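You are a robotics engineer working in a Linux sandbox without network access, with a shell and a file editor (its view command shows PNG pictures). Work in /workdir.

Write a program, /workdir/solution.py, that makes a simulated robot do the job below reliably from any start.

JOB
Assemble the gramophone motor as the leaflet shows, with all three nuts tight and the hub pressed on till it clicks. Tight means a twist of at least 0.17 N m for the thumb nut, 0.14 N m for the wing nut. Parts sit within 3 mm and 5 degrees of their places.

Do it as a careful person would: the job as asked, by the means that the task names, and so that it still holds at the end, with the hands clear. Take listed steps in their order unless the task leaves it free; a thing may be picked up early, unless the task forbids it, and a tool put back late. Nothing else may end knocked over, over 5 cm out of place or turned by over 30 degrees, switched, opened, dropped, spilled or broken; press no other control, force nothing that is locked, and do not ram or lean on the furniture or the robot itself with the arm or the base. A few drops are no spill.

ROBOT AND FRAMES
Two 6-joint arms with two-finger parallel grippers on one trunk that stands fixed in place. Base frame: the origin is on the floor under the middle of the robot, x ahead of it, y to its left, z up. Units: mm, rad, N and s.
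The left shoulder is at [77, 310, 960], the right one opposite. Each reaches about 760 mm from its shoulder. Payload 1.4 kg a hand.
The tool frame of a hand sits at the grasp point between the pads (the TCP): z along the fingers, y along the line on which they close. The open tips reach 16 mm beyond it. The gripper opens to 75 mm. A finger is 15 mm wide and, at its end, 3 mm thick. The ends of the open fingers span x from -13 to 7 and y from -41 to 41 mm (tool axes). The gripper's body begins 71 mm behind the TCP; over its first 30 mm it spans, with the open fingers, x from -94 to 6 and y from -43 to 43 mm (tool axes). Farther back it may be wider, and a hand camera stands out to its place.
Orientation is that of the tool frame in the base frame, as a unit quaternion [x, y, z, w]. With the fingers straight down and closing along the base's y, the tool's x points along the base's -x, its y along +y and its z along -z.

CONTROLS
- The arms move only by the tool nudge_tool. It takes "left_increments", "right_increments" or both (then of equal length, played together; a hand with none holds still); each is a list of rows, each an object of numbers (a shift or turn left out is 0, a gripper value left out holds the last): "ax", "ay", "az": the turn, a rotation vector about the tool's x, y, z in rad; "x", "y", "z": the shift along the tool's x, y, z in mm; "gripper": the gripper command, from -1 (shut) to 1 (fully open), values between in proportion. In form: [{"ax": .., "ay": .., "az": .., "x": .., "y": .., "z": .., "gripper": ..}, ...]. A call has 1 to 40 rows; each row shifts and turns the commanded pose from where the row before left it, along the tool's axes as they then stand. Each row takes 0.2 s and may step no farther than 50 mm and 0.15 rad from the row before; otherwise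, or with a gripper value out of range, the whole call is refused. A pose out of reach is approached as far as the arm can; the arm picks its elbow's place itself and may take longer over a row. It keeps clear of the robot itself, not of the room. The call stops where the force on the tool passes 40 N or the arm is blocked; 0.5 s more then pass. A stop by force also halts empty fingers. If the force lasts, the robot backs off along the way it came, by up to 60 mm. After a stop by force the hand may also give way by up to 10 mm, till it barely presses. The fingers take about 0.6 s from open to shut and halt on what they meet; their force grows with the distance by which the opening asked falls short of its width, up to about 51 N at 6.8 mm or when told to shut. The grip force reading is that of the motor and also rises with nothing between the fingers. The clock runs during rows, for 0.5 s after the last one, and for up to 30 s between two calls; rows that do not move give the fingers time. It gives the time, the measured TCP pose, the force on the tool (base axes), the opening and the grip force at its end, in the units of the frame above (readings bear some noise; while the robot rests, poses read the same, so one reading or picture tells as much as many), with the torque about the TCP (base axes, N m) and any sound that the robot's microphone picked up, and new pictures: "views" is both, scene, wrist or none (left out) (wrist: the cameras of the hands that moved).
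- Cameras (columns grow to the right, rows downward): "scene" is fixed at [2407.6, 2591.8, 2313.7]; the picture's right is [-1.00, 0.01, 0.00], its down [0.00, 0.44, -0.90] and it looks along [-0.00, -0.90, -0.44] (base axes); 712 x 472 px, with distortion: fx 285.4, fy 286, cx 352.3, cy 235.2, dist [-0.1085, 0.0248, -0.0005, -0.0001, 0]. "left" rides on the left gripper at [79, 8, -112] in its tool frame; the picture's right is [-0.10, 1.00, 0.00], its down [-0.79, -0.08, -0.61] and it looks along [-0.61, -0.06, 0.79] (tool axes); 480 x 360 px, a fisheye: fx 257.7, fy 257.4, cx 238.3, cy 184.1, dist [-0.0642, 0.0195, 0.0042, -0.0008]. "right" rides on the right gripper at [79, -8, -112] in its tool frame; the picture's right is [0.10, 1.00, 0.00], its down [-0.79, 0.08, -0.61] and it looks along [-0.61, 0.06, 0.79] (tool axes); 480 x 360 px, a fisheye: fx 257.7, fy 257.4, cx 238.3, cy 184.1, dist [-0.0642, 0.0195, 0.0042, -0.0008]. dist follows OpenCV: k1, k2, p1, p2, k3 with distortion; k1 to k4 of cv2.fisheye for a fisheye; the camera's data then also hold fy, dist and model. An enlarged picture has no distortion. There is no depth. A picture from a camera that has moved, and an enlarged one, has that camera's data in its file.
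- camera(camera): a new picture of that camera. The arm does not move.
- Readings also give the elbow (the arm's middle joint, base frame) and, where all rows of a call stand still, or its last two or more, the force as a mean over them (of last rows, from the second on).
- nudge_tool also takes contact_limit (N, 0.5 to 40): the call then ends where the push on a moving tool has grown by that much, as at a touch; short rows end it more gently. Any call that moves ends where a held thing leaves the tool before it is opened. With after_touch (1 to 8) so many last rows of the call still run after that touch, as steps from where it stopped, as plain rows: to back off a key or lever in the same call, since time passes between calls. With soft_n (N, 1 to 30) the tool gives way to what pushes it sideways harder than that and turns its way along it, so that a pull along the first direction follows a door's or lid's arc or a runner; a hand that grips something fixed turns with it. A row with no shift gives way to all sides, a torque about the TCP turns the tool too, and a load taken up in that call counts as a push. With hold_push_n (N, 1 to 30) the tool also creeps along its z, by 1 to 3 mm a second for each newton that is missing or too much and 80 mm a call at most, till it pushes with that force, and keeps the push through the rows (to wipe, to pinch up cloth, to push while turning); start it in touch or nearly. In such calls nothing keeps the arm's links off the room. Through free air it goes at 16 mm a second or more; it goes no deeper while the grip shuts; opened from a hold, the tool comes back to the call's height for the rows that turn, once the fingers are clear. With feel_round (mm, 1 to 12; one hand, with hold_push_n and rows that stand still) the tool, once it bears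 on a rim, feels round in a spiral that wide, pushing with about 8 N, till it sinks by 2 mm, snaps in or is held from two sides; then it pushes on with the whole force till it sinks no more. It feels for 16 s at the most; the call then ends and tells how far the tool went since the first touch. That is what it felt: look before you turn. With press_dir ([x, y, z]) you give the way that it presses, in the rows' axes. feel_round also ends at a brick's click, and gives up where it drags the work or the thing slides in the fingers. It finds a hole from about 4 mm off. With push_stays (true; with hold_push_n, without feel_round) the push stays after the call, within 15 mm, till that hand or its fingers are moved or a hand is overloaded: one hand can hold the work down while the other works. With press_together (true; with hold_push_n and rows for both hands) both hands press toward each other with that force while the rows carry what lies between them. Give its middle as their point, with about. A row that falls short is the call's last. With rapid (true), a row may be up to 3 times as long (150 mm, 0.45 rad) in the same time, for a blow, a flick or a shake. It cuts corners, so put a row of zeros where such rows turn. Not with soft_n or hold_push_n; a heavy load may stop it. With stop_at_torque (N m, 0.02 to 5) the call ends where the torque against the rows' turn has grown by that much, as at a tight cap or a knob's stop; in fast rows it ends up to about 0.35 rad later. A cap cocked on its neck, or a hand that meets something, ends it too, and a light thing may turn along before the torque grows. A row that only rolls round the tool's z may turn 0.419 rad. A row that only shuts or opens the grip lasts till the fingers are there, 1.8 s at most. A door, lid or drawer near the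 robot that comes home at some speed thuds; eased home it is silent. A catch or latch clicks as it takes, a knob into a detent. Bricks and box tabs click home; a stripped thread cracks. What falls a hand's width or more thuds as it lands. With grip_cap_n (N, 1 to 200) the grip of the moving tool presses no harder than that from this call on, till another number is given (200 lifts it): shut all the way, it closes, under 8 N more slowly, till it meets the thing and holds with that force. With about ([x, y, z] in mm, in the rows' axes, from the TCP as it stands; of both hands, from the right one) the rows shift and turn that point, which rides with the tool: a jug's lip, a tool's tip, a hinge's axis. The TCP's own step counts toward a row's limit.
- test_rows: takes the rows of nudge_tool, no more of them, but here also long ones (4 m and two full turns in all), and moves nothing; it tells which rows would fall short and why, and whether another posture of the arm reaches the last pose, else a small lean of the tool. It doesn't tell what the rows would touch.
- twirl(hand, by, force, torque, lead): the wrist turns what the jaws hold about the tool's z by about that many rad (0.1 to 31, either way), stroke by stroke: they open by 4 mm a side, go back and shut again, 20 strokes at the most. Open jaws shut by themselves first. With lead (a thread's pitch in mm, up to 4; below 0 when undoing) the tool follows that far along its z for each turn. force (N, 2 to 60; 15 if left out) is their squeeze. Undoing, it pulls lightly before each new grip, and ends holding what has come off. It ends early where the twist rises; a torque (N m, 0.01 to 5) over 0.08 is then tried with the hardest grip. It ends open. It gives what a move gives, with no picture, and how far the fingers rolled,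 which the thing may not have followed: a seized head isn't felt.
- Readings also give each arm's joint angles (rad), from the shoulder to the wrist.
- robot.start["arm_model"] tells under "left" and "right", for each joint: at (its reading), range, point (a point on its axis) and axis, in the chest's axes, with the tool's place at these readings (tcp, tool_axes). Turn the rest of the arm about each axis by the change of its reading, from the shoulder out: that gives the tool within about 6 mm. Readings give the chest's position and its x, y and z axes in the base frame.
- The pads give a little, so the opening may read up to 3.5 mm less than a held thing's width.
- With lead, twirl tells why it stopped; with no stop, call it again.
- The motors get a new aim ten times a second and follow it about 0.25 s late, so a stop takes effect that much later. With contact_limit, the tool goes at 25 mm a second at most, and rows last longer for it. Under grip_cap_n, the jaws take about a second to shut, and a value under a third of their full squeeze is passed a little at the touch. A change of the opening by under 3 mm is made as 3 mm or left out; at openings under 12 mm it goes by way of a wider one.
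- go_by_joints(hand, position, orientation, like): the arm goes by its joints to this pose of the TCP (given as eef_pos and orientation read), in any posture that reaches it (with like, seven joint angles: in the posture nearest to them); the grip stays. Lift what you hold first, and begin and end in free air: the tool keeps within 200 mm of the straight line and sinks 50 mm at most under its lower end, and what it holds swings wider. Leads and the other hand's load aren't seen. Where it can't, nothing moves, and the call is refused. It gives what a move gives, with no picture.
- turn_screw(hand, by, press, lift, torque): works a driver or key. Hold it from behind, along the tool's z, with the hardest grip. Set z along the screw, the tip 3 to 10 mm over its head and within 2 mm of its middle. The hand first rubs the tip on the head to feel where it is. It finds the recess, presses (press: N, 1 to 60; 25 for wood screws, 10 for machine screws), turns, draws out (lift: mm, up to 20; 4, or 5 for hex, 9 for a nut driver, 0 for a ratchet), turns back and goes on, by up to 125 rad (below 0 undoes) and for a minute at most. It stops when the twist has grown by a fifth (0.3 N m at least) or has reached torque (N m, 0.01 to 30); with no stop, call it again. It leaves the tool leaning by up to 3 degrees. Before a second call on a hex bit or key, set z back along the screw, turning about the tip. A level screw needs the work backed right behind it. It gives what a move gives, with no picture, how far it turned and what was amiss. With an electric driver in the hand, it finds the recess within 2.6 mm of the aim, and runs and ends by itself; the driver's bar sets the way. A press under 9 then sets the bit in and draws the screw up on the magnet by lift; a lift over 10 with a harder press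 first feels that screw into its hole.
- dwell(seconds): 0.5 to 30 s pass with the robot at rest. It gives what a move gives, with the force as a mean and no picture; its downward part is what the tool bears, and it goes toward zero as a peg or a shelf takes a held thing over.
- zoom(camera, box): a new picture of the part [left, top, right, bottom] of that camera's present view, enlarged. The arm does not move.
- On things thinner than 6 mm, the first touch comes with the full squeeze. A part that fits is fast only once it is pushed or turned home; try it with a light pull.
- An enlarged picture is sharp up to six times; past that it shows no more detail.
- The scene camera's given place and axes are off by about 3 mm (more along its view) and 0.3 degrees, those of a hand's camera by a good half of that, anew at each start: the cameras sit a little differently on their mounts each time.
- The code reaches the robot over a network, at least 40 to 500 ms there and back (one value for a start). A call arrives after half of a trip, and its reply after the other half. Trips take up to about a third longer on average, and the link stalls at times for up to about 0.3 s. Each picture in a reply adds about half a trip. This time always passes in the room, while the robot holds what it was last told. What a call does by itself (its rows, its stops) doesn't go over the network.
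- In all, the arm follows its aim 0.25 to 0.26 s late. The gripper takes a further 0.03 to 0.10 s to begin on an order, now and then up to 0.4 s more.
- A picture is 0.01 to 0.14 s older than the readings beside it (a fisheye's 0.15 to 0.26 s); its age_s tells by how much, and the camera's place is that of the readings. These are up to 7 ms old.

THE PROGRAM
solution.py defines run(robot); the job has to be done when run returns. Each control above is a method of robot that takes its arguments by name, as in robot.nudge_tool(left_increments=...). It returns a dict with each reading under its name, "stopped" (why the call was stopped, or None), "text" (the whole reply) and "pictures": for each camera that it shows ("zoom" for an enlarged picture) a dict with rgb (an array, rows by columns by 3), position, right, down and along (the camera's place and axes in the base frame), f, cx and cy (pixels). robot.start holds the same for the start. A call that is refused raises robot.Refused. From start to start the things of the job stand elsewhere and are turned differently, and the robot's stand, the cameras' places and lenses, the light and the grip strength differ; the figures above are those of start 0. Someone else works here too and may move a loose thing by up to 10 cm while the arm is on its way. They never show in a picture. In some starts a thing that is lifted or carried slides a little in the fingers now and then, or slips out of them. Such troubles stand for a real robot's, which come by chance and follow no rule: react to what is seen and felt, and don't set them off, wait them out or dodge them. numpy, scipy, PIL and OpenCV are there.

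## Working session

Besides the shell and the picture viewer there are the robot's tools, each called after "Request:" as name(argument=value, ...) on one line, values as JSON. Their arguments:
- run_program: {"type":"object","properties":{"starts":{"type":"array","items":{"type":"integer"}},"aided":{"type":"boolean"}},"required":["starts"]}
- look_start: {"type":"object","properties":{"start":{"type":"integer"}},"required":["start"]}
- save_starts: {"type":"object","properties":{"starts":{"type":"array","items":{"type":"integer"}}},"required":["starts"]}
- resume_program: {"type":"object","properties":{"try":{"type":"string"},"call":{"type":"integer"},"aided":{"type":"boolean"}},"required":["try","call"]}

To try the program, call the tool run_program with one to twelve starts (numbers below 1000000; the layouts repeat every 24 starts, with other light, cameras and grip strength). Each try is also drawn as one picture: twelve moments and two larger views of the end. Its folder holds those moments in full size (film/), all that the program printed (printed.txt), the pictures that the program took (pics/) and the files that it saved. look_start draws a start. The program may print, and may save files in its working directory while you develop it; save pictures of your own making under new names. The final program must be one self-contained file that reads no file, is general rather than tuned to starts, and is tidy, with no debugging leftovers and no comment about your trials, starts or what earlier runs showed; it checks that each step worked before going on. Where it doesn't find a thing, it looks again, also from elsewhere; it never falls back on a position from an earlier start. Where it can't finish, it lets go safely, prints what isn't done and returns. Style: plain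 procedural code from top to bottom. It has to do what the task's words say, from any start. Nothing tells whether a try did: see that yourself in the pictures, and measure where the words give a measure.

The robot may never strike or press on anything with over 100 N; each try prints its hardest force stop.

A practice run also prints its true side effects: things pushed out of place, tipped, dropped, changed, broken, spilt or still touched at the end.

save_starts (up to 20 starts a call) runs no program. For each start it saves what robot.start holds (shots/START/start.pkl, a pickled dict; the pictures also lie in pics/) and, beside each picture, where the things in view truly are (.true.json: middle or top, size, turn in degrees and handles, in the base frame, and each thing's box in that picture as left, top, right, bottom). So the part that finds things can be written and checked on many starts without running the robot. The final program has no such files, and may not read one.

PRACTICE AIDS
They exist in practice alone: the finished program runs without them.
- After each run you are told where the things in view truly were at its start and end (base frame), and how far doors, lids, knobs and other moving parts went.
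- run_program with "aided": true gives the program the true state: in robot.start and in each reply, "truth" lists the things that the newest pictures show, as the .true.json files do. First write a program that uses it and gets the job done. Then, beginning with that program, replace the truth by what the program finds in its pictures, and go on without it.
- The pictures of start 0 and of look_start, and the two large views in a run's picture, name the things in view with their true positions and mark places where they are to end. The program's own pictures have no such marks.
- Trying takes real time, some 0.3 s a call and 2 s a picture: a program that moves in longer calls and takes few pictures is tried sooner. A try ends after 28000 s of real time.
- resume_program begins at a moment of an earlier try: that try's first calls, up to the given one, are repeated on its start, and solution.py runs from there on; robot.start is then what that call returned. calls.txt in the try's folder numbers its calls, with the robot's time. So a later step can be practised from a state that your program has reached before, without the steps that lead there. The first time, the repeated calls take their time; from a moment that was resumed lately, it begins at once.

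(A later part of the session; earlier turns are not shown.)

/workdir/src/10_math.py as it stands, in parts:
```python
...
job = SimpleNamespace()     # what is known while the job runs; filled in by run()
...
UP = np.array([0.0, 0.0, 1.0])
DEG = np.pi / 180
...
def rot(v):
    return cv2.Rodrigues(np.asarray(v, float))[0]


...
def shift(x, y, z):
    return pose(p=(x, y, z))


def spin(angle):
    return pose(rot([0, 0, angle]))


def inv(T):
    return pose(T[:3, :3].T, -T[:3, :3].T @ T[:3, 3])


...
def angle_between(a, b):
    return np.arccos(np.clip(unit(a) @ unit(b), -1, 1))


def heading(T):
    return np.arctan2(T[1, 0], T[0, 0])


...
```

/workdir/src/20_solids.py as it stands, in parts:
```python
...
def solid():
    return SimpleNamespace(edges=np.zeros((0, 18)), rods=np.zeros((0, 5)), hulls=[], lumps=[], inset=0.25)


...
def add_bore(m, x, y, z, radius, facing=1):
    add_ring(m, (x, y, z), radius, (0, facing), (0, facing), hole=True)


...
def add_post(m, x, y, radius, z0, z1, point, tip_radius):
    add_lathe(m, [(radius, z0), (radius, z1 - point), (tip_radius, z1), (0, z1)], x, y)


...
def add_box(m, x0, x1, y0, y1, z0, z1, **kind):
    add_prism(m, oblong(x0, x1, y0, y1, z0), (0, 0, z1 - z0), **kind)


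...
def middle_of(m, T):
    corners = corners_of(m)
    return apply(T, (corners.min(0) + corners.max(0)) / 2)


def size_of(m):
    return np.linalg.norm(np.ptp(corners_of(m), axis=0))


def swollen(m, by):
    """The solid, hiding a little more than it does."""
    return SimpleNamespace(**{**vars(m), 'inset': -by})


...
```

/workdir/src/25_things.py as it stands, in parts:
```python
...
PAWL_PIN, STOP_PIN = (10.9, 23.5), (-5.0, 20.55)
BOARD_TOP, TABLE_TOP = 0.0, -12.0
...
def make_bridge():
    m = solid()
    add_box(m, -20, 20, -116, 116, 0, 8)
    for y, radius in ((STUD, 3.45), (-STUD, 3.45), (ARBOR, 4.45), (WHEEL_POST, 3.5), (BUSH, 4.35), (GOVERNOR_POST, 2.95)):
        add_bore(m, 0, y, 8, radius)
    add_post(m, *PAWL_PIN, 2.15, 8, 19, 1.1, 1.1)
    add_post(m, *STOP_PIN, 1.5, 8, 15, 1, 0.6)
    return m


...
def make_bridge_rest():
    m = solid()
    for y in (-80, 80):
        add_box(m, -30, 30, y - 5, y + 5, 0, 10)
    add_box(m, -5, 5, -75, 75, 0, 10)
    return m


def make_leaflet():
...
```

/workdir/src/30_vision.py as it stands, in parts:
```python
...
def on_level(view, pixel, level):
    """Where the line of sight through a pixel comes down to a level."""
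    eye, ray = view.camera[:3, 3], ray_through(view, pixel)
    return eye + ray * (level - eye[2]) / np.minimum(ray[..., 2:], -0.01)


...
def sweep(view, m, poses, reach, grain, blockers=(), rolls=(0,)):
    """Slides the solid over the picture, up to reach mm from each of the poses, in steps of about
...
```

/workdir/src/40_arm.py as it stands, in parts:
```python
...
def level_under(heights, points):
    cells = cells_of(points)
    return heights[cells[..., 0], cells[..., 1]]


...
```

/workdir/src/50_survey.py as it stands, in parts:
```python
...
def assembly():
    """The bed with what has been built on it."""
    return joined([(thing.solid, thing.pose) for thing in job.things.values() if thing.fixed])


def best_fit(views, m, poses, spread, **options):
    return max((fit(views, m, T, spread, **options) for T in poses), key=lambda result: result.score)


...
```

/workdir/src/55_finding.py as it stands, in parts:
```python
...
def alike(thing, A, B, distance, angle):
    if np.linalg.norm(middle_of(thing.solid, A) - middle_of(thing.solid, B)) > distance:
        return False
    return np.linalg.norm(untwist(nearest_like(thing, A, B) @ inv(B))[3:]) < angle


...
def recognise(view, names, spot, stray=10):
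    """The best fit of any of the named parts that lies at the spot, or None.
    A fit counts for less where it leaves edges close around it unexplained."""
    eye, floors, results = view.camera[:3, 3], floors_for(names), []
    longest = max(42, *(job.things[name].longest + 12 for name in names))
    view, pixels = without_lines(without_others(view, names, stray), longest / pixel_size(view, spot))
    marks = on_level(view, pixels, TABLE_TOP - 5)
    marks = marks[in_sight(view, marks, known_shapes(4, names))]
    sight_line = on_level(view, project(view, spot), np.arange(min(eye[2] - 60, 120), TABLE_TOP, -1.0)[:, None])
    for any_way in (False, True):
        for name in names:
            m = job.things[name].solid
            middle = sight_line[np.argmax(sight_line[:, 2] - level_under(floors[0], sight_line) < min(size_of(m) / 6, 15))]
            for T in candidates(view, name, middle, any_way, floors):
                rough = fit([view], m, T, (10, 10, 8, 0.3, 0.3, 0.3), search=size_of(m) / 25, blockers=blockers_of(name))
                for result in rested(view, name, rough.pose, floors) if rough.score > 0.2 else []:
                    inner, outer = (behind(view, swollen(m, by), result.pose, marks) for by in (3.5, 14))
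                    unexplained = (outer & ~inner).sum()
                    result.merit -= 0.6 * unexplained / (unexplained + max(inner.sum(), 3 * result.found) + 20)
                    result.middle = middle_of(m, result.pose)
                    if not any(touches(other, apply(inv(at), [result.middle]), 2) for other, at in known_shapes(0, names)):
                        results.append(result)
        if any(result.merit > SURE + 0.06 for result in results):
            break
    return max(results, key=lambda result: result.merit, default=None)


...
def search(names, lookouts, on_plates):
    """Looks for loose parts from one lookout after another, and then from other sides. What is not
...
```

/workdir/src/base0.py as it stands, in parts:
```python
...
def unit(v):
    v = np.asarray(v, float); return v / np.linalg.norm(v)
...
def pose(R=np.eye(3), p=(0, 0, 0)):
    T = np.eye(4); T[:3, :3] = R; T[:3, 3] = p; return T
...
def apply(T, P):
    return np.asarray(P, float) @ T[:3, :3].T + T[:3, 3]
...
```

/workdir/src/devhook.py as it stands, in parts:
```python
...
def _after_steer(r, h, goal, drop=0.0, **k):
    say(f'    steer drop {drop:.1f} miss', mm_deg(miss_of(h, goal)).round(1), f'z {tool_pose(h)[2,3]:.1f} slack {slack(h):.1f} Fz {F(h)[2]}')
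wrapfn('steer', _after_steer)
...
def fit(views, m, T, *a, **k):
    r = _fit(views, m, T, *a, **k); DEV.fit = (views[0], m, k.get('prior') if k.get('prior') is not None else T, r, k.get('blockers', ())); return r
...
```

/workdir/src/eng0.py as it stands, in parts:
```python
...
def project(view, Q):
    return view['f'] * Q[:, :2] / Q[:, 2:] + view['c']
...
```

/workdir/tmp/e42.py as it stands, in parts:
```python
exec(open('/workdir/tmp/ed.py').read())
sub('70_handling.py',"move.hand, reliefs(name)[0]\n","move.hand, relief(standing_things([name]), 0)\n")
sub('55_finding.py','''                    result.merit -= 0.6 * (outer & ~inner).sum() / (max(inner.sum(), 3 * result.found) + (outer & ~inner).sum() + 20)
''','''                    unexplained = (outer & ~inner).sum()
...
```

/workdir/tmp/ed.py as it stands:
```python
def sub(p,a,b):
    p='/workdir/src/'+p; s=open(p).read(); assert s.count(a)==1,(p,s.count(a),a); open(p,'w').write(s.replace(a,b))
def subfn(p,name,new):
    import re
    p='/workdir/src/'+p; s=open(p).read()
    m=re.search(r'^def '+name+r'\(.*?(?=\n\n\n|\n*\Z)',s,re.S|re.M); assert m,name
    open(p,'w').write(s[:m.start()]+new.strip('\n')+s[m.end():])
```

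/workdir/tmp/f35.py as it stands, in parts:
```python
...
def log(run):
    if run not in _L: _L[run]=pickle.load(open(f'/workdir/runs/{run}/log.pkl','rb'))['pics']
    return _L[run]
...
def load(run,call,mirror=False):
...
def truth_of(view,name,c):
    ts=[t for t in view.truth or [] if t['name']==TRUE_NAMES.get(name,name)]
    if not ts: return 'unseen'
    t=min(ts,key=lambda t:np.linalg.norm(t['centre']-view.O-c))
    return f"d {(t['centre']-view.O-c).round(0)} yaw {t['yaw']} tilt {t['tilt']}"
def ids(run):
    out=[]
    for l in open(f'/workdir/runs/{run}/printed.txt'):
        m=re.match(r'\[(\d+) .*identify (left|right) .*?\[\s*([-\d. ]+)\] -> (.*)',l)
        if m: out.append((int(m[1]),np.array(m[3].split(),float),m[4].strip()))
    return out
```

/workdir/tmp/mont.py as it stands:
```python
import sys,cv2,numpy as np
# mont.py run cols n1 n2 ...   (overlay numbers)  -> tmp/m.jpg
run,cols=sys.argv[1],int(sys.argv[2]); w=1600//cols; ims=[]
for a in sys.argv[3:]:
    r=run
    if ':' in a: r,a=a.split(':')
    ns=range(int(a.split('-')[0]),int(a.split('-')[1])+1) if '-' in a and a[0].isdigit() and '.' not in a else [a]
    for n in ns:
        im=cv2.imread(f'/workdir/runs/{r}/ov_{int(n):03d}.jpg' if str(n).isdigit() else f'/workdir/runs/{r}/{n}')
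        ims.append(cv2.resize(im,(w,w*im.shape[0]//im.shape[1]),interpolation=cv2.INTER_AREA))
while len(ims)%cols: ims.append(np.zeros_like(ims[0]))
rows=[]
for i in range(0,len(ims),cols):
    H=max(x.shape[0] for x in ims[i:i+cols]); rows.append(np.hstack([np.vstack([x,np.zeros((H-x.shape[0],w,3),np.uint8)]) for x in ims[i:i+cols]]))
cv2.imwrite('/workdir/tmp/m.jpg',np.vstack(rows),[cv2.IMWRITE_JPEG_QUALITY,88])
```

```bash
cd /workdir && tmp/f 035_start26 286 320 180 | grep -v -E "steer|travel" | head -14; echo; tmp/f 048_start165 468 486 200 | grep -v steer
```

```text
[287 t=619] took bridge True gap 39.8 grip force 57.0
[288 t=619] STOPPED stopped in row 8 (left hand): the held thing left the tool
[293 t=629] ov115 spots [(68, 228), (44, 296), (76, 52), (80, 142), (44, 134), (84, 112)]
[294 t=629] ov116 identify left [68. 228. 0.] -> None (bridge merit -0.99 score 0.30 [-20.2 197.9 44. ] head 10 tilt 90 TRUE [63. 177. 7.] d [83. -21. -37.] yaw -82.0 tilt 155)
[295 t=629] ov117 identify left [44. 296. 0.] -> None (bridge merit -1.13 score 0.42 [1. 250.6 56.4] head 102 tilt 119 TRUE [63. 177. 7.] d [62. -74. -49.] yaw -82.0 tilt 155)
[296 t=629] ov118 identify left [80. 142. 0.] -> None (bridge merit -0.31 score 0.22 [62.4 94.3 10. ] head -90 tilt 180 TRUE [63. 177. 7.] d [1. 83. -3.] yaw -82.0 tilt 155)
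[297 t=629] ov119 identify left [44. 134. 0.] -> None (bridge merit -0.61 score 0.34 [77.9 95.8 26.2] head 89 tilt 156 TRUE [63. 177. 7.] d [-15. 81. -19.] yaw -82.0 tilt 155)
[298 t=629] ov120 identify left [84. 112. 0.] -> None (bridge merit -0.71 score 0.42 [-45.1 127.7 34.3] head -179 tilt 90 TRUE [63. 177. 7.] d [108. 49. -27.] yaw -82.0 tilt 155)
[300 t=656] ov121 spots [(46, 296), (70, 230), (94, 64)]
[301 t=656] ov122 identify left [46. 296. 0.] -> None (bridge merit -0.95 score 0.57 [-12.8 263.5 52.3] head 111 tilt 125 TRUE [63. 177. 7.] d [76. -86. -45.] yaw -82.0 tilt 155)
[302 t=656] ov123 identify left [70. 230. 0.] -> None (bridge merit 0.21 score 0.28 [45. 238.8 9.7] head 7 tilt 180 TRUE [63. 177. 7.] d [18. -62. -3.] yaw -82.0 tilt 155)
[303 t=656] ov124 identify left [94. 64. 0.] -> None (bridge merit -0.94 score 0.53 [-49.1 57.1 32. ] head 76 tilt 76 TRUE [63. 177. 7.] d [112. 120. -25.] yaw -82.0 tilt 155)
[305 t=675] ov125 spots [(66, 226), (40, 294), (76, 140), (72, 180), (174, 184), (52, 134), (80, 112), (110, 62), (90, 68)]
[306 t=675] ov126 identify left [66. 226. 0.] -> None (bridge merit 0.06 score 0.45 [116.2 192.1 55.9] head 127 tilt 134 TRUE [63. 177. 7.] d [-53. -15. -49.] yaw -82.0 tilt 155)

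[468 t=749] ov140 HEIGHT ratchet -0.3 score 0.49 [0. 50.1 89.7] head -75 tilt 0 TRUE [0. 50. 90.] d [-0. -0. 0.] yaw -38.0 tilt 0
[468 t=749] checkpoint ratchet
[468 t=749] PLAN wing nut right cost 16.3 leans -2 -1 from [-177.12 -141.31 -4.21] w42 to [-79.5 -219. 7.5] head 180 tilt 124 
[470 t=770] travel right miss [0.3 -0.9 -2.6 -0.1 0.6 0. ] gap 61.6 
[471 t=770] ov141 identify right ['wing nut'] [-177.12 -141.31 -4.21] -> True (wing nut merit 0.42 score 0.52 [-176.8 -141. -4.2] head 175 tilt 123 TRUE [-174. -142. -5.] d [3. -1. -1.] yaw 82.0 tilt 
[473 t=775] ov142 refit right wing nut score 0.54/300 moved [0.2 -1.4 0.2 0.4 -0.4 -0.3] [-176.6 -142.4 -4. ] head 175 tilt 123 TRUE [-174. -142. -5.] d [3. 0. -1.] yaw 82.0 tilt 122
[476 t=779] took wing nut True gap 41.0 grip force 52.7
[478 t=783] travel right miss [1.5 -1.6 -1. 0. 0.3 0.5] gap 41.0 weight 0.3
[479 t=783] ov143 held wing nut True score 0.58 moved [-0.2 -0.3 -0.3 -0.8 -0. -0.6] gap 41.0 [-80.6 -218.2 43. ] head -179 tilt 124 TRUE [-78. -216. 43.] d [3. 2. 0.] yaw 91.0 tilt 124
[484 t=790] PLAN wing nut right cost 12.3 leans 54 -40 from [-79.5 -219. 7.47] w42 to [-79.5 -219. 10.5] head 120 tilt 0 
[485 t=806] travel right miss [0.1 -0. -1.2 0.1 -0.1 -0. ] gap 61.9 
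```

```bash
cd /workdir && tmp/f 048_start166 454 545 170 | grep -v -E "travel" | sed 's/ t=[0-9]*//; s/identify right \[.pawl.\] \[[^]]*\] -> True (pawl/id/; s/steer drop/st/; s/refit right pawl score/refit/; s/moved \[[^]]*\]//' | cut -c1-150
```

```text
[454] ov131 HEIGHT right thumb nut -0.4 score 0.46 [0.1 -99.9 92.5] head -52 tilt 0 TRUE [0. -100. 93.] d [-0. -0. 1.] yaw -48.0 tilt 0
[454] checkpoint right thumb nut
[454] PLAN pawl right cost 19.0 leans -14 -13 from [-155.38 -208.78 -7.36] w10 to [-79.5 -216. 4.5] head 113 tilt 90 
[456] ov132 id merit 0.76 score 0.81 [-155.1 -210.6 -7.4] head 109 tilt 90 TRUE [-151. -209. -9.] d [4. 2
[456] took pawl False gap 29.7 grip force 0.0
[456] PLAN pawl right cost 4.2 leans 0 0 from [-155.09 -210.57 -7.39] w26 to SLIDE [-15. 0.]
[458] ov133 id merit 0.58 score 0.60 [-154.8 -210.8 -8.1] head 108 tilt 90 TRUE [-151. -209. -9.] d [4. 2
[460] ov134 refit 0.38/254  [-155.2 -211. -8.9] head 109 tilt 90 TRUE [-151. -209. -9.] d [4. 2. -0.] yaw -71.0 
[461] st 0.0 miss [0.3 0.1 -0.7 -0. 0.3 0.5] z 13.2 slack 2.2 Fz 0.8
[462] st 4.2 miss [0. 0.7 3.4 0.1 -0.3 -0.1] z 9.0 slack 4.4 Fz 3.3
[466] took pawl False gap 40.0 grip force 0.0
[466] PLAN pawl right cost 5.6 leans 5 5 from [-155.19 -210.98 -7.38] w26 to SLIDE [-10.61 -10.61]
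[468] ov135 id merit 0.49 score 0.54 [-151.1 -218.8 -8.2] head 108 tilt 89 TRUE [-149. -218. -9.] d [2. 1
[470] ov136 refit 0.32/254  [-151.1 -218.8 -8.2] head 108 tilt 89 TRUE [-149. -218. -9.] d [2. 1. -1.] yaw -72.
[473] took pawl False gap 40.0 grip force 0.1
[473] PLAN pawl right cost 7.9 leans 4 4 from [-151.1 -218.83 -7.22] w26 to SLIDE [-21.21 -21.21]
[475] ov137 id merit 0.53 score 0.58 [-152. -218.8 -8. ] head 108 tilt 88 TRUE [-149. -218. -9.] d [3. 1. 
[477] ov138 refit 0.44/257  [-151.9 -218. -9.7] head 108 tilt 87 TRUE [-149. -218. -9.] d [3. 0. 1.] yaw -72.0 til
[478] st 0.0 miss [0.6 0.3 -1.1 -0.1 0.4 -0. ] z 14.9 slack 2.1 Fz 3.0
[479] st 0.0 miss [0.6 -0.1 -1. -0.1 0.4 0.2] z 14.8 slack 2.8 Fz 2.9
[480] st 5.0 miss [0.3 0.5 -0.2 0.1 -0.1 0.5] z 14.1 slack 9.1 Fz 10.1
[481] STOPPED stopped in row 1 (right hand): the held thing left the tool
[484] took pawl False gap 40.0 grip force 0.0
[484] PLAN pawl right cost 10.7 leans -8 -8 from [-151.89 -218. -7.21] w26 to SLIDE [-21.21 21.21]
[486] ov139 id merit 0.65 score 0.70 [-153.9 -215.1 -8.2] head 107 tilt 91 TRUE [-149. -214. -9.] d [5. 1. 
[488] ov140 refit 0.33/254  [-153.9 -215.1 -8.2] head 107 tilt 91 TRUE [-149. -214. -9.] d [5. 1. -1.] yaw -73.0
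[491] took pawl False gap 40.0 grip force 0.0
[491] PLAN pawl right cost 7.8 leans 4 4 from [-153.86 -215.13 -7.18] w26 to SLIDE [-15. 0.]
[493] ov141 id merit 0.41 score 0.53 [-153.3 -215.2 -8.7] head 106 tilt 91 TRUE [-149. -214. -9.] d [4. 1
[495] ov142 refit 0.20/252  [-153.3 -215.2 -8.7] head 106 tilt 91 TRUE [-149. -214. -9.] d [4. 1. -0.] yaw -73.0 til
[498] took pawl False gap 40.0 grip force 0.0
[498] PLAN pawl right cost 9.9 leans 5 5 from [-153.3 -215.21 -7.21] w26 to SLIDE [-15. 0.]
[500] ov143 id merit 0.41 score 0.54 [-154.2 -215.8 -8.7] head 107 tilt 90 TRUE [-149. -214. -9.] d [5. 2.
[502] ov144 refit 0.17/252  [-154.2 -215.8 -8.7] head 107 tilt 90 TRUE [-149. -214. -9.] d [5. 2. -0.] yaw -73.0 til
[505] took pawl False gap 40.0 grip force 0.0
[505] PLAN pawl right cost 11.6 leans 5 5 from [-154.24 -215.82 -7.24] w26 to SLIDE [-15. 0.]
[507] ov145 id merit 0.41 score 0.56 [-152.5 -214.6 -7.8] head 107 tilt 87 TRUE [-149. -214. -9.] d [4. 1
[509] ov146 refit 0.47/257  [-152.4 -214.6 -10.1] head 108 tilt 87 TRUE [-149. -214. -9.] d [3. 1. 1.] yaw -73.0 ti
[510] st 0.0 miss [-0.5 0.3 -3.2 -0.1 0.5 0.2] z 14.7 slack 3.5 Fz 4.5
[511] st 0.0 miss [-0.9 0.2 -3.2 -0. -0.1 0.2] z 14.7 slack 5.9 Fz 5.7
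[512] st 0.0 miss [-0.7 -0.7 -2.9 0. -0. -0. ] z 14.4 slack 8.2 Fz 8.4
[513] st 0.0 miss [-0.5 0.2 -2.9 0.2 -0.1 0.1] z 14.4 slack 10.4 Fz 12.2
[514] st 7.6 miss [-0.4 0.2 -1. 0.6 0.2 -0. ] z 12.5 slack 19.5 Fz 21.8
[518] took pawl False gap 40.0 grip force 0.0
[518] PLAN pawl right cost 12.1 leans 6 6 from [-152.36 -214.57 -7.12] w26 to SLIDE [-15. 0.]
[520] ov147 id merit 0.40 score 0.54 [-152. -213.8 -8.6] head 107 tilt 90 TRUE [-149. -214. -9.] d [3. -0
[522] ov148 refit 0.21/252  [-152. -213.8 -8.6] head 107 tilt 90 TRUE [-149. -214. -9.] d [3. -0. -0.] yaw -73.0 
[525] took pawl False gap 40.0 grip force 0.1
[525] PLAN pawl right cost 12.9 leans -5 -5 from [-151.99 -213.82 -7.55] w26 to SLIDE [-21.21 21.21]
[527] ov149 id merit 0.62 score 0.66 [-153.6 -214.9 -8.4] head 107 tilt 90 TRUE [-149. -214. -9.] d [5. 1
[529] ov150 refit 0.36/254  [-153.7 -216. -8.9] head 107 tilt 91 TRUE [-149. -214. -9.] d [5. 2. -0.] yaw -73.0
[530] st 0.0 miss [0.3 -1. -0.6 -0. 0.1 -0.2] z 13.3 slack 1.2 Fz 2.0
[531] st 3.9 miss [0.6 -0.6 3.6 0.2 -0.2 0.1] z 9.1 slack 3.0 Fz 2.7
[532] took pawl True gap 23.8 grip force 7.6
[533] STOPPED stopped in row 4 (right hand): the held thing left the tool
[536] FIND pawl [-160.24 -208.72 -7.38]
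[538] ov151 spots [(-158, -206), (-50, -116), (-6, -374)]
[539] ov152 id merit 0.66 score 0.74 [-154.3 -215.3 -7.8] head 108 tilt 90 TRUE [-150. -214. -9.] d [4. 1. -1.] 
[539] AFTER SLIP pawl False
[539] PLAN pawl right cost 8.9 leans 21 21 from [-154.25 -215.29 -7.29] w26 to SLIDE [-15. 0.]
[541] ov153 id merit 0.49 score 0.52 [-154.2 -214.9 -8.3] head 109 tilt 89 TRUE [-150. -214. -9.] d [4. 1
[543] ov154 refit 0.45/261  [-154. -213.1 -9.8] head 110 tilt 89 TRUE [-150. -214. -9.] d [4. -1. 1.] yaw -72.0 til
[544] st 0.0 miss [-1. 0.6 -1. -0. 0. 0.5] z 15.2 slack 0.1 Fz 3.0
[545] st 5.1 miss [-1. 0.2 -0. -0.2 0.2 0.2] z 14.2 slack 7.3 Fz 13.6
```

```bash
cd /workdir && python3 tmp/mont.py 048_start166 3 132 133 134 141 142 144; tmp/f 048_start166 640 690 170 | grep -v -E "travel" | sed 's/ t=[0-9]*//; s/identify right \[.pawl.\] \[[^]]*\] -> True (pawl/id/; s/steer drop/st/; s/refit right pawl score/refit/; s/moved \[[^]]*\]//' | cut -c1-130 | head -24
```

```text
[640] st 0.0 miss [-0.9 0.5 -0.9 0.2 0.2 0.1] z 14.1 slack 3.2 Fz 7.4
[641] st 3.1 miss [-0.7 0.6 0.2 -0.1 0.5 0.4] z 13.1 slack 9.0 Fz 16.6
[643] STOPPED stopped in row 2 (right hand): the held thing left the tool
[645] took pawl False gap 40.0 grip force 0.0
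[645] PLAN pawl right cost 17.7 leans 4 4 from [-156.62 -217.26 -7.1 ] w26 to SLIDE [-15. 0.]
[647] ov175 id merit 0.52 score 0.60 [-155.9 -211.5 -7.9] head 112 tilt 88 TRUE [-152. -212. -9.] d [4. 
[649] ov176 refit 0.46/257  [-155.6 -211.6 -9.3] head 112 tilt 87 TRUE [-152. -212. -9.] d [4. -0. 0.] yaw -69.0
[650] st 0.0 miss [0.3 -0.6 -0.4 -0.1 0.3 -0.2] z 11.2 slack 0.3 Fz 0.0
[651] st 5.6 miss [1.4 -0. 2.4 0.3 -0.2 0.4] z 8.4 slack 4.6 Fz 4.6
[652] took pawl True gap 26.0 grip force 5.3
[653] st 0.0 miss [-6.6 -1.1 -0.3 -0.1 1. -0.2] z 3.8 slack -0.0 Fz 1.1
[654] st 0.0 miss [1. -0.1 -0.5 -0.3 0.1 0.2] z 4.2 slack 0.1 Fz -0.1
[657] PLAN pawl right cost 15.3 leans 3 5 from [-172.01 -210.44 -7.01] w26 to [-79.5 -216. 4.5] head 113 tilt 90 
[659] ov177 id merit 0.42 score 0.64 [-172.7 -211.1 -8.3] head 111 tilt 88 TRUE [-169. -210. -9.] d [4. 
[661] ov178 refit 0.49/257  [-172.7 -209.9 -9.8] head 112 tilt 88 TRUE [-169. -210. -9.] d [4. -0. 1.] yaw -69.0 ti
[662] st 0.0 miss [0.7 0.8 -0.3 0.3 0.1 0.3] z 7.7 slack 0.5 Fz 0.1
[663] st 5.6 miss [-0.3 1.6 3.7 0. 0. 0.2] z 3.6 slack 3.6 Fz 4.1
[664] took pawl True gap 24.9 grip force 58.0
[667] ov179 held pawl True score 0.69  gap 24.9 [-80.1 -212.6 37.3] head 113 tilt 94 TRUE [-79. -213. 40.] d [1. -0. 3.] yaw -61
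[668] st 0.0 miss [-1.1 1.7 -2.6 -0.1 0.1 -0.1] z 26.8 slack 0.6 Fz 1.0
[669] st 11.6 miss [-0.2 1.1 10.8 0.1 -0.3 -0.4] z 16.0 slack 1.3 Fz 1.5
[672] PLAN pawl right cost 10.6 leans 40 -35 from [-79.5 -216. 4.54] w26 to [-79.5 -216. 5. ] head -150 tilt 0 
[674] ov180 id merit 0.65 score 0.67 [-81.2 -218.7 4.7] head 114 tilt 88 TRUE [-77. -218. 3.] d [4. 1. -2.] y
[676] ov181 refit 0.62/256  [-82.4 -217.3 3.5] head 114 tilt 88 TRUE [-77. -218. 3.] d [5. -1. -1.] yaw -66.0 til
```

View /workdir/tmp/m.jpg

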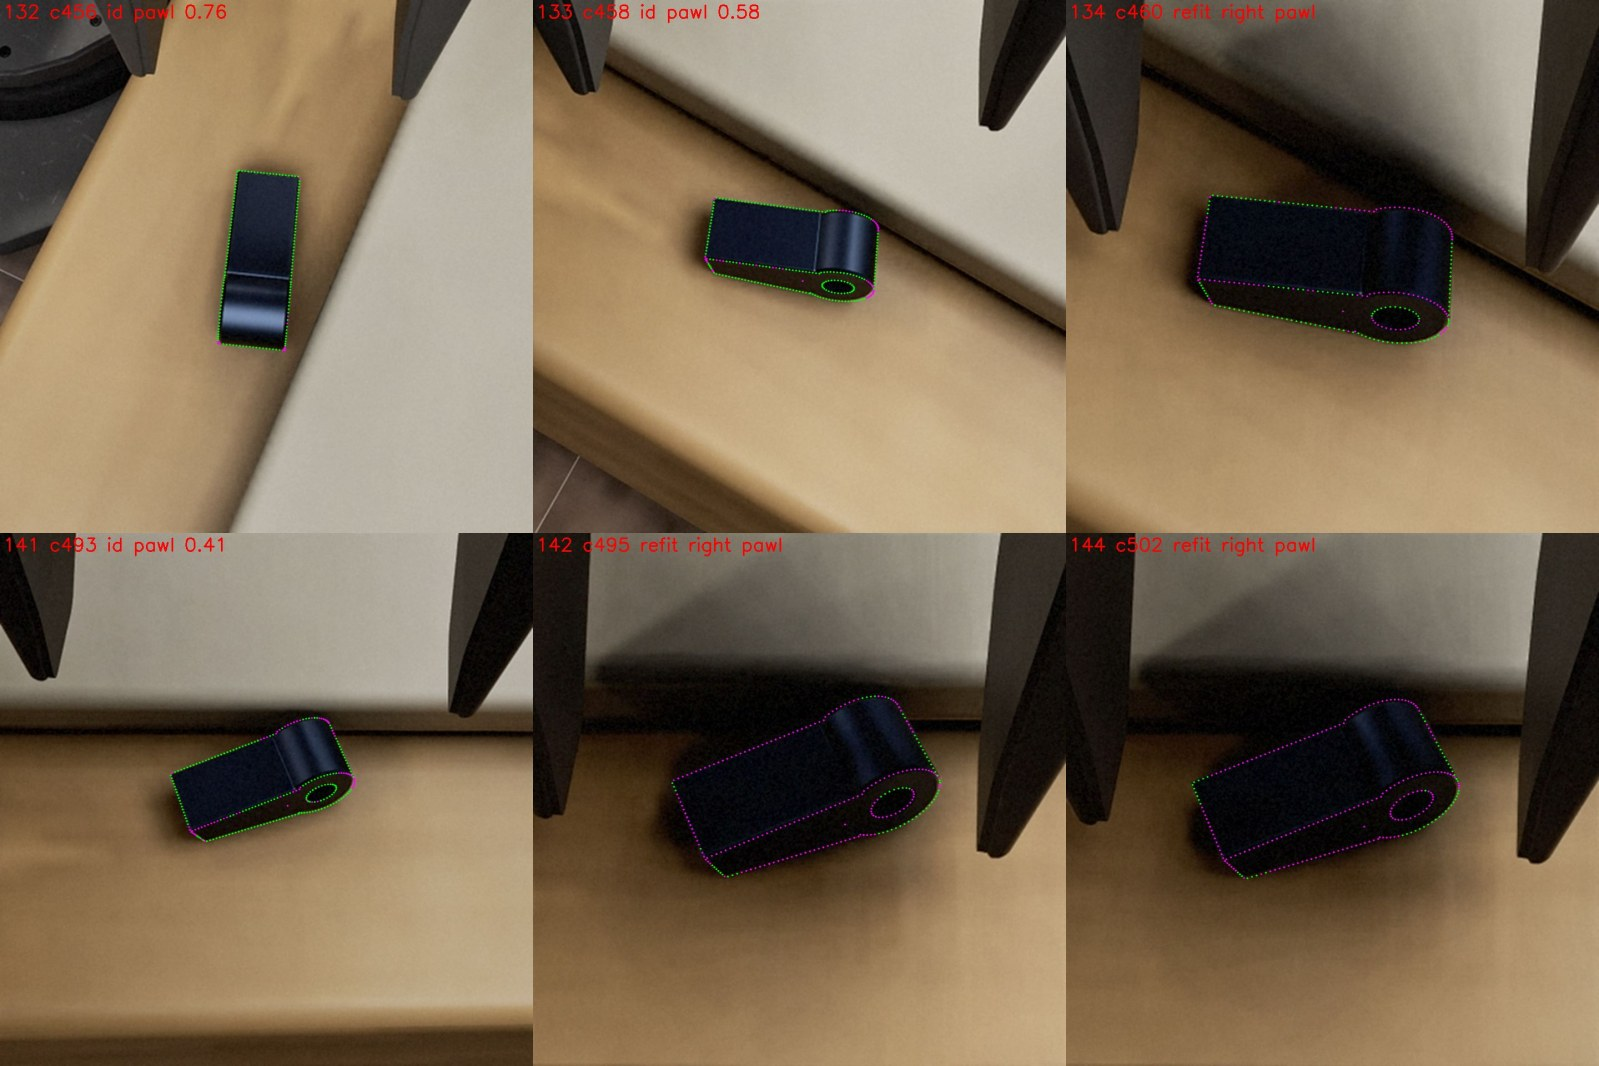

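```bash
cd /workdir && cat > tmp/t44.py <<'EOF'
import re,glob,numpy as np
np.set_printoptions(precision=1,suppress=True)
rows=[]
for f in glob.glob('/workdir/runs/04[08]_*/printed.txt')+glob.glob('/workdir/runs/03[89]_*/printed.txt'):
    seen={}
    for l in open(f):
        m=re.search(r'identify (left|right) \[.*True.*TRUE \[([^\]]*)\] d \[([^\]]*)\]',l)
        if m:
            p,d=np.array(m[2].split(),float),np.array(m[3].split(),float)
            if np.linalg.norm(d)<12: seen[m[1],tuple((p//40).tolist())]=(m[1]=='left',*p,*d)
    rows+=seen.values()
R=np.array(rows)
for lab,sel in (('strip',R[:,1]<-135),('front',(R[:,1]>-135)&(R[:,1]<0)),('back',R[:,1]>100)):
    for h in (1,0):
        s=R[sel&(R[:,0]==h)]
        print(lab,'LR'[1-h],len(s),'mean',s[:,4:].mean(0),'sd',s[:,4:].std(0),'x range',s[:,4].min(),s[:,4].max())
EOF
python3 tmp/t44.py; cat src/50_survey.py; grep -n "^BOARD\|^TABLE" src/25_things.py
```

```text
strip L 27 mean [ 0.7 -1.3 -0.6] sd [1.3 1.6 1.5] x range -2.0 3.0
strip R 36 mean [1.2 1.1 0.1] sd [1.6 1.4 1.1] x range -3.0 4.0
front L 120 mean [ 0.7 -0.6  0.2] sd [1.7 1.5 0.7] x range -6.0 5.0
front R 87 mean [ 1.5 -0.3  0.1] sd [1.5 1.6 0.6] x range -2.0 7.0
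back L 118 mean [-1.7  0.1 -0.7] sd [1.7 1.5 0.7] x range -8.0 2.0
back R 7 mean [-2.7 -2.1 -0.7] sd [2.7 1.5 0.5] x range -8.0 1.0
# ---------------------------------------------------------------- getting to know the bench

def assembly():
    """The bed with what has been built on it."""
    return joined([(thing.solid, thing.pose) for thing in job.things.values() if thing.fixed])


def best_fit(views, m, poses, spread, **options):
    return max((fit(views, m, T, spread, **options) for T in poses), key=lambda result: result.score)


def fit_fingers(hand):
    """Finds how the camera sits on the hand, from where it sees the open fingers."""
    view = in_tool_frame(look(hand, apply(tool_pose(hand), (0, 0, -4)), 135))
    view.blockers = []
    outlines, eye = make_finger_outlines(gap_of(hand)), view.camera[:3, 3]
    result = fit([view], outlines, sweep(view, outlines, [np.eye(4)], 7, 0.5)[0], (2, 2, 2, 0.003, 0.003, 0.003),
                 pivot=eye, search=1.5, prior=np.eye(4))
    if result.score > 0.5:
        job.mounts[hand] = inv(result.pose) @ job.mounts[hand]
    return result.score > 0.5


def sight_bed(hand, doubt):
    """Looks at the bed from where the hand is; doubt is how many mm it may seem to be off."""
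    bed, middle = assembly(), np.array([0.0, 0.0, 30.0])
    view = look(hand, middle, 270 + doubt)
    eye, turn = view.camera[:3, 3], doubt / 400
    guesses = [twist(np.r_[unit(middle - eye) * depth, 0, 0, yaw], middle)
               for depth in np.linspace(-1, 1, 3) * doubt / 3 for yaw in np.linspace(-turn, turn, 5)]
    result = best_fit([view], bed, sweep(view, bed, guesses, doubt + 3, 1.2)[:3], (20, 20, 20, 0.1, 0.1, 0.1),
                      pivot=middle, search=2.5)
    result = fit([view], bed, result.pose, (20, 20, 20, 0.1, 0.1, 0.1), pivot=middle, search=1.5)
    if result.score > 0.45:
        note_sight(view, result, rounds=3)
    return result.score > 0.45


def find_bed(hand):
    """Looks over the bench from one place after another till the bed is seen."""
    bed, side = assembly(), HANDS[hand]
    for x, y, yaw in ((380, 90, -0.3), (360, -10, -0.5), (380, 220, 0), (300, 90, 0), (420, 130, -1.2)):
        glide(hand, [job.bases[hand] @ pose(downward(yaw * side, 0.15), (x, y * side, 990))], gap=FULL_GAP)
        view = wide_look(hand)
        ahead = view.tool[:3, 3] * [1, 1, 0] + [60, 0, 0]
        guesses = [pose(p=ahead + [0, across, height]) @ spin(yaw)
                   for across in (-130, 0, 130) for height in (-20, 0, 20) for yaw in np.arange(-16, 17, 4) * DEG]
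        found = [sweep(view, bed, guesses[i:i + 27], 130, 2.0)[:3] for i in (0, 27, 54)]
        result = best_fit([view], bed, sum(found, []), (20, 20, 20, 0.08, 0.08, 0.08), search=5)
        if result.score > 0.35:
            before = list(job.sights), job.errors
            note_sight(view, result, rounds=4)
            if sight_bed(hand, 12) and fit_fingers(hand):
                return
            job.sights, job.errors = before
            update_estimate(0)
    raise Stuck('the motor bed was not found')


def viewpoint(hand, target, yaw, lean, distance):
    """The pose from which the camera sees the target, distance mm away and just short of the fingertips."""
    R = downward(yaw, lean)
    mount = mount_of(hand)
    return pose(R, target - R @ (mount[:3, 3] + distance * unit([0, 0, 45] - mount[:3, 3])))


def look_from(hand, goal):
    """Takes the empty hand to a pose, or to one as near as it reaches that is well over all things."""
    room = clearance(relief(standing_things(), 15), apply(drawn_in(hand, goal), hand_points(FULL_GAP)))
    travel(hand, shift(0, 0, max(0, 20 - room)) @ goal, gap=FULL_GAP)


def look_over(hand, x, y, turn=0.0, distance=290, level=BOARD_TOP):
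    """Takes the camera to where it sees the bench around a point, as steeply as the arm reaches."""
    point = np.array([x, y, level])
    goals = [viewpoint(hand, point, bearing(hand, point) + turn, lean, distance) for lean in np.arange(-15, 46, 5) * DEG]
    look_from(hand, next((goal for goal in goals if room_in_joints(joints_for(hand, goal)) > 0.03), goals[-1]))


def bearing(hand, point):
    x, y, _ = point - apply(job.bases[hand], shoulder(hand))
    return np.arctan2(y, x)


def calibrate(hand):
    """Looks at the bed with the wrist turned many ways, to learn the arm's errors."""
    for other in HANDS:
        if other != hand:
            park(other)
    find_bed(hand)
    middle, side, seen = np.array([0.0, 0.0, 30.0]), HANDS[hand], 0
    for turn, lean, distance, doubt in ((50, 20, 330, 40), (90, 10, 320, 30), (45, 45, 300, 20), (0, 0, 310, 15),
                                        (-10, 40, 280, 12), (-55, 25, 290, 12), (-90, 15, 300, 12)):
        look_from(hand, viewpoint(hand, middle, bearing(hand, middle) + turn * side * DEG, lean * DEG, distance))
        seen += sight_bed(hand, doubt)
    if seen < 4:
        raise Stuck(f'the {hand} camera does not show the bed well enough')


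9:BOARD_TOP, TABLE_TOP = 0.0, -12.0
10:BOARD = (-140.0, 160.0, -400.0, 400.0)                                            # the board under the bed
```

```bash
cd /workdir && cat > tmp/e1.py <<'EOF'
exec(open('/workdir/tmp/ed.py').read())
sub('25_things.py', """        add_bore(m, 0, y, 8, radius)
    add_post(m, *PAWL_PIN""", """        add_bore(m, 0, y, 8, radius)
        add_bore(m, 0, y, 0, radius, facing=-1)
    add_post(m, *PAWL_PIN""")
sub('25_things.py', """    for y in (-80, 80):
        add_box(m, -30, 30, y - 5, y + 5, 0, 10)
    add_box(m, -5, 5, -75, 75, 0, 10)
""", """    add_box(m, -5, 5, -75, 75, 0, 10)
    for y in (-80, 80):
        add_box(m, -30, 30, y - 5, y + 5, 0, 10)
""")
sub('55_finding.py', """    sight_line = on_level(view, project(view, spot), np.arange(min(eye[2] - 60, 120), TABLE_TOP, -1.0)[:, None])
""", """    sight_line = eye + np.arange(70, 1500)[:, None] * unit(spot - eye)
    drops = sight_line[:, 2] - np.minimum(level_under(floors[0], sight_line), 105)
""")
sub('55_finding.py', "np.argmax(sight_line[:, 2] - level_under(floors[0], sight_line) < min(size_of(m) / 6, 15))", "np.argmax(drops < min(size_of(m) / 6, 15))")
EOF
python3 tmp/e1.py; cat > tmp/t45.py <<'EOF'
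exec(open('/workdir/tmp/f35.py').read())
for run,a,b in (('048_start155',300,340),('035_start26',290,312)):
    for call,spot,txt in ids(run):
        if not a<=call<=b: continue
        view=load(run,call); t=time.time(); r=recognise(view,['bridge'],spot)
        print(run[-3:],call,spot.round(),r and f'merit {r.merit:.2f} score {r.score:.2f} head {heading(r.pose)/DEG:.0f} tilt {angle_between(r.pose[:3,2],UP)/DEG:.0f} '+truth_of(view,'bridge',r.middle),f'{time.time()-t:.0f}s',flush=True)
EOF
OMP_NUM_THREADS=1 python3 tmp/t45.py
```

```text
155 308 [ 12. 376.   0.] merit 0.22 score 0.37 head 179 tilt 161 d [  8. -28.  -9.] yaw -89.0 tilt 0 3s
155 309 [ 14. 162.   0.] merit 0.13 score 0.21 head 4 tilt 0 d [  2.  76. -11.] yaw -89.0 tilt 0 3s
155 310 [-52. 112.   0.] merit 0.31 score 0.41 head 51 tilt 88 d [ 58. 204. -24.] yaw -89.0 tilt 0 3s
155 311 [ 54. 100.   0.] merit 0.26 score 0.52 head -89 tilt 24 d [-50. 146. -24.] yaw -89.0 tilt 0 2s
155 312 [-14. 190.   0.] merit 0.28 score 0.43 head 4 tilt 172 d [ 3. 22.  3.] yaw -89.0 tilt 0 3s
155 314 [  3. 271.  23.] merit 0.40 score 0.58 head 1 tilt 0 d [ 1. -2. -1.] yaw -89.0 tilt 0 3s
155 316 [  6. 257.  24.] merit -1.51 score 0.33 head -91 tilt 87 d [14. 67. 68.] yaw -89.0 tilt 0 3s
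155 327 [ 12. 374.   0.] merit 0.31 score 0.41 head -1 tilt 165 d [  9. -18.  -7.] yaw -89.0 tilt 0 3s
155 328 [ 12. 158.   0.] merit -0.04 score 0.23 head 107 tilt 85 d [-26. 156. -37.] yaw -89.0 tilt 0 2s
155 329 [164. 314.   0.] merit -0.56 score 0.49 head 83 tilt 121 d [ -55. -113.   -4.] yaw -89.0 tilt 0 2s
155 330 [-52. 112.   0.] merit 0.25 score 0.33 head 105 tilt 86 d [ 60. 196. -32.] yaw -89.0 tilt 0 2s
155 331 [ 56. 102.   0.] merit 0.10 score 0.54 head -180 tilt 151 d [ -3. 199. -36.] yaw -89.0 tilt 0 2s
155 332 [-14. 190.   0.] merit 0.38 score 0.46 head 172 tilt 64 d [-25. 152. -56.] yaw -89.0 tilt 0 3s
155 333 [ 70. 202.   0.] merit 0.17 score 0.33 head 1 tilt 166 d [ 6. 48. -6.] yaw -89.0 tilt 0 2s
155 335 [  0. 284.  26.] merit 0.25 score 0.40 head 180 tilt 172 d [ 6. -0. -3.] yaw -89.0 tilt 0 3sTraceback (most recent call last):
  File "/workdir/tmp/t45.py", line 5, in <module>
    view=load(run,call); t=time.time(); r=recognise(view,['bridge'],spot)
  File "<string>", line 22, in load
IndexError: list index out of range
```

```bash
cd /workdir && grep -n "^def joined" -A16 src/20_solids.py; grep -n "^def swollen" -A8 src/20_solids.py; grep -n "^SAMPLE\|^POINT" src/20_solids.py; cat > tmp/t46.py <<'EOF'
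exec(open('/workdir/tmp/f35.py').read())
def bridge_in(views, x, y):
    m, blockers = swollen(job.things['bridge'].solid, 0), [(assembly(), np.eye(4))]
    m.edges = np.vstack([m.edges] + 3 * [m.edges[(abs(m.edges[:, :2]) < (15, 110)).all(1)]])
    guesses = [shift(x, y, 10 + 120 * abs(pitch)) @ spin(yaw) @ pose(rot([pitch, 0, 0]))
               for yaw in np.arange(0, 360, 3) * DEG for pitch in (0, 0.3, -0.3)]
    flips = [pose(rot([0, roll, 0]) @ rot(yaw * UP), (0, 0, 8 * bool(roll))) for roll in (0, np.pi) for yaw in (0, np.pi)]
    spread, results = (20, 20, 20, 0.2, 0.2, 0.2), []
    for view in views:
        rough = best_fit([view], m, sweep(view, m, guesses, 120, 2.5, blockers)[:10], spread, search=8, blockers=blockers)
        for flip in flips:
            result = fit(views, m, rough.pose @ flip, spread, search=6, blockers=blockers)
            result.score = np.mean([fit([view], m, result.pose, (2, 2, 2, 0.01, 0.01, 0.01), blockers=blockers).score for view in views])
            results.append(result)
    return sorted(results, key=lambda result: -result.score)
def test(run,calls,spots):
    views=[load(run,c) for c in calls]
    for x,y in spots:
        t=time.time(); rs=bridge_in(views,x,y); r=rs[0]
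        other=next(q for q in rs if not alike(job.things['bridge'],q.pose,r.pose,8,0.3))
        print(run[-3:],calls,(x,y),f'score {r.score:.2f} (next {other.score:.2f} tilt {angle_between(other.pose[:3,2],UP)/DEG:.0f}) head {heading(r.pose)/DEG:.0f} tilt {angle_between(r.pose[:3,2],UP)/DEG:.0f}',middle_of(job.things['bridge'].solid,r.pose).round(),f'{time.time()-t:.0f}s',flush=True)
if __name__=='__main__':
    test('048_start155',(299,301,303),((13,245),(80,200),(-60,330)))
    test('048_start155',(305,307,320),((13,245),(80,200),(0,100)))
EOF
OMP_NUM_THREADS=1 python3 tmp/t46.py
```

```text
141:def joined(pieces):
142-    """One solid from upright (solid, pose) pieces; how their teeth are turned counts as unknown."""
143-    whole = solid()
144-    for m, T in pieces:
145-        whole.edges = np.vstack([whole.edges, moved_edges(m.edges[m.edges[:, TOOTH] == 0], T)])
146-        for x, y, radius, z0, z1 in m.rods:
147-            x, y, lift = apply(T, (x, y, 0))
148-            whole.rods = np.vstack([whole.rods, (x, y, radius, z0 + lift, z1 + lift)])
149-        whole.hulls += [planes @ inv(T) for planes in m.hulls]
150-        whole.lumps += [apply(T, corners) for corners in m.lumps]
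151-    return whole
152-
153-
154-def corners_of(m):
155-    return np.vstack(m.lumps)
156-
157-
167:def swollen(m, by):
168-    """The solid, hiding a little more than it does."""
169-    return SimpleNamespace(**{**vars(m), 'inset': -by})
170-
171-
172-def hidden(m, eye, points):
173-    """Which of the points the solid hides from the eye; all in the solid's frame."""
174-    rays, inset = eye - points, m.inset
175-    x, y, radius, z0, z1 = m.rods.T
5:SAMPLE = 0.5
6:POINT, ALONG, FACE_A, FACE_B, BRIGHT = (slice(i, i + 3) for i in range(0, 15, 3))
155 (299, 301, 303) (13, 245) score 0.74 (next 0.72 tilt 3) head -179 tilt 177 [  7. 269.   9.] 4s
155 (299, 301, 303) (80, 200) score 0.74 (next 0.72 tilt 3) head -179 tilt 177 [  7. 269.   9.] 3s
155 (299, 301, 303) (-60, 330) score 0.74 (next 0.72 tilt 3) head -179 tilt 177 [  7. 269.   9.] 4s
155 (305, 307, 320) (13, 245) score 0.78 (next 0.76 tilt 2) head -179 tilt 178 [  7. 268.   9.] 4s
155 (305, 307, 320) (80, 200) score 0.78 (next 0.76 tilt 2) head -179 tilt 178 [  7. 268.   9.] 3s
155 (305, 307, 320) (0, 100) score 0.46 (next 0.44 tilt 166) head 2 tilt 18 [-36.   5.   7.] 3s
```

```bash
cd /workdir && cat > tmp/t47.py <<'EOF'
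__name__='x'
src=open('/workdir/tmp/t46.py').read().replace("for roll in (0, np.pi) for yaw","for roll in (0,) for yaw")
exec(src)
br=job.things['bridge']
pins=swollen(br.solid,0); pins.inset=br.solid.inset; pins.edges=pins.edges[pins.edges[:,2]>9]
for d in sorted(glob.glob('/workdir/runs/04[08]_*')):
    run=d.split('/')[-1]
    if not glob.glob(d+'/pics/0[1-9]*.png'): continue
    c=[(np.linalg.norm(p['camera'][:3,3]-(10,268,15)),p['call']) for p in log(run) if p['wide'] and 25<p['call']<100 and unit(apply(inv(p['camera']),np.array([10,268,15.])))[2]>0.7]
    calls=[k for dd,k in sorted(c)[:3]]
    views=[load(run,k) for k in calls]
    rs=bridge_in(views,50,230); r=rs[0]; other=next(q for q in rs if not alike(br,q.pose,r.pose,8,0.3))
    def ps(mirror):
        out=[]
        for v in views:
            T=fit([v],br.solid,r.pose,(2,2,2,.01,.01,.01)).pose
            out.append(fit([v],pins,T@shift(-20*mirror,50*mirror,0),(1,1,1,.01,.01,.01),search=1).score)
        return np.round(out,2)
    f=bridge_in(views,0,20)[0]
    print(run[-3:],[int(dd) for dd,k in sorted(c)[:3]],f'{r.score:.2f} next {other.score:.2f} head {heading(r.pose)/DEG:.0f} tilt {angle_between(r.pose[:3,2],UP)/DEG:.0f}',middle_of(br.solid,r.pose).round(),'pins',ps(0),ps(1),f'false {f.score:.2f}',f.pose[:3,3].round(),flush=True)
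EOF
OMP_NUM_THREADS=1 python3 tmp/t47.py
```

```text
107 [218, 274, 496] 0.24 next 0.16 head 0 tilt 4 [  8. 267.  21.] pins [0.01 0.19 0.  ] [0.   0.06 0.  ] false 0.17 [-37.  37.  20.]
120 [220, 273, 481] 0.24 next 0.14 head -0 tilt 3 [  7. 269.  21.] pins [0.   0.44 0.  ] [0.   0.03 0.  ] false 0.21 [-48.  37.   8.]
121 [215, 272, 478] 0.44 next 0.29 head -0 tilt 8 [ 12. 267.  13.] pins [0.29 0.13 0.  ] [0.   0.02 0.  ] false 0.27 [-37.  42.   6.]
122 [215, 278, 478] 0.39 next 0.25 head -0 tilt 8 [ 10. 265.  13.] pins [0.16 0.09 0.  ] [0.   0.02 0.  ] false 0.28 [-50.  56.   6.]
123 [213, 274, 480] 0.40 next 0.24 head -0 tilt 12 [ 11. 268.  12.] pins [0.13 0.46 0.  ] [0.   0.07 0.  ] false 0.22 [-39.  52.  19.]
124 [222, 277, 347] 0.67 next 0.40 head -0 tilt 5 [ 12. 270.  18.] pins [0.22 0.19 0.3 ] [0.   0.05 0.01] false 0.24 [-37.  48.  -7.]
125 [218, 225, 274] 0.43 next 0.36 head -0 tilt 12 [  9. 267.  16.] pins [0.05 0.16 0.08] [0.   0.   0.03] false 0.16 [-41.  53.  20.]
126 [218, 274, 483] 0.42 next 0.31 head 0 tilt 1 [  7. 266.  20.] pins [0.   0.25 0.  ] [0.   0.02 0.  ] false 0.35 [-38.  -7.   1.]
127 [220, 272, 484] 0.27 next 0.23 head 0 tilt 2 [  8. 270.  21.] pins [0.05 0.21 0.  ] [0.   0.01 0.  ] false 0.23 [19. 44. 66.]
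128 [210, 274, 482] 0.42 next 0.26 head 0 tilt 8 [  9. 268.  16.] pins [0.21 0.23 0.  ] [0.   0.02 0.  ] false 0.27 [-37.  45.   5.]
t96 [224, 273, 477] 0.26 next 0.15 head -0 tilt 3 [  8. 268.  21.] pins [0.   0.22 0.  ] [0.   0.02 0.  ] false 0.21 [-43.  38.   6.]
t97 [215, 274, 482] 0.30 next 0.21 head -2 tilt 10 [  9. 269.  17.] pins [0.11 0.1  0.  ] [0.   0.03 0.  ] false 0.26 [-37.  41.   7.]
150 [216, 273, 484] 0.40 next 0.29 head 1 tilt 3 [  7. 269.  18.] pins [0.24 0.23 0.  ] [0.   0.03 0.  ] false 0.54 [-32.  -8. -10.]
153 [221, 274, 465] 0.39 next 0.21 head -1 tilt 8 [ 11. 268.  14.] pins [0.23 0.15 0.  ] [0.   0.03 0.  ] false 0.27 [-37.  46.   6.]
154 [213, 479, 526] 0.26 next 0.20 head 1 tilt 1 [ -9. 257.  31.] pins [0.   0.   0.16] [0.   0.   0.02] false 0.17 [-50.  10.  28.]
155 [219, 274, 496] 0.26 next 0.17 head -0 tilt 3 [  9. 268.  20.] pins [0.   0.28 0.  ] [0.   0.03 0.  ] false 0.22 [21. 42. 70.]
156 [216, 363, 464] 0.24 next 0.17 head -1 tilt 3 [ 36. 255.  27.] pins [0.01 0.3  0.  ] [0.01 0.02 0.  ] false 0.19 [-41.  36.  19.]
157 [214, 274, 477] 0.34 next 0.22 head -0 tilt 15 [ 11. 267.  15.] pins [0.29 0.33 0.  ] [0.   0.05 0.  ] false 0.31 [-43.  43.  -4.]
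158 [209, 273, 499] 0.40 next 0.34 head -0 tilt 15 [ 10. 268.  11.] pins [0.15 0.1  0.  ] [0.   0.07 0.  ] false 0.25 [-10.  37.  25.]
159 [274, 466, 514] 0.30 next 0.25 head -1 tilt 3 [  7. 268.  22.] pins [0.21 0.   0.02] [0.06 0.   0.04] false 0.26 [-40.  41.  25.]
161 [480, 513] 0.34 next 0.24 head -0 tilt 3 [  8. 268.  20.] pins [0.   0.18] [0.   0.02] false 0.39 [-31.  72. -25.]
165 [223, 463, 513] 0.26 next 0.20 head 0 tilt 5 [  9. 285.  59.] pins [0.   0.   0.11] [0.   0.   0.04] false 0.16 [-50.  39.  39.]
166 [464, 509] 0.35 next 0.25 head 2 tilt 2 [ 12. 291.  37.] pins [0.  0.2] [0.   0.03] false 0.26 [-30.  -5.  46.]
167 [212, 276, 479] 0.34 next 0.22 head -1 tilt 17 [ 10. 267.  13.] pins [0.28 0.36 0.  ] [0.   0.06 0.  ] false 0.23 [-39.  39.  11.]
```

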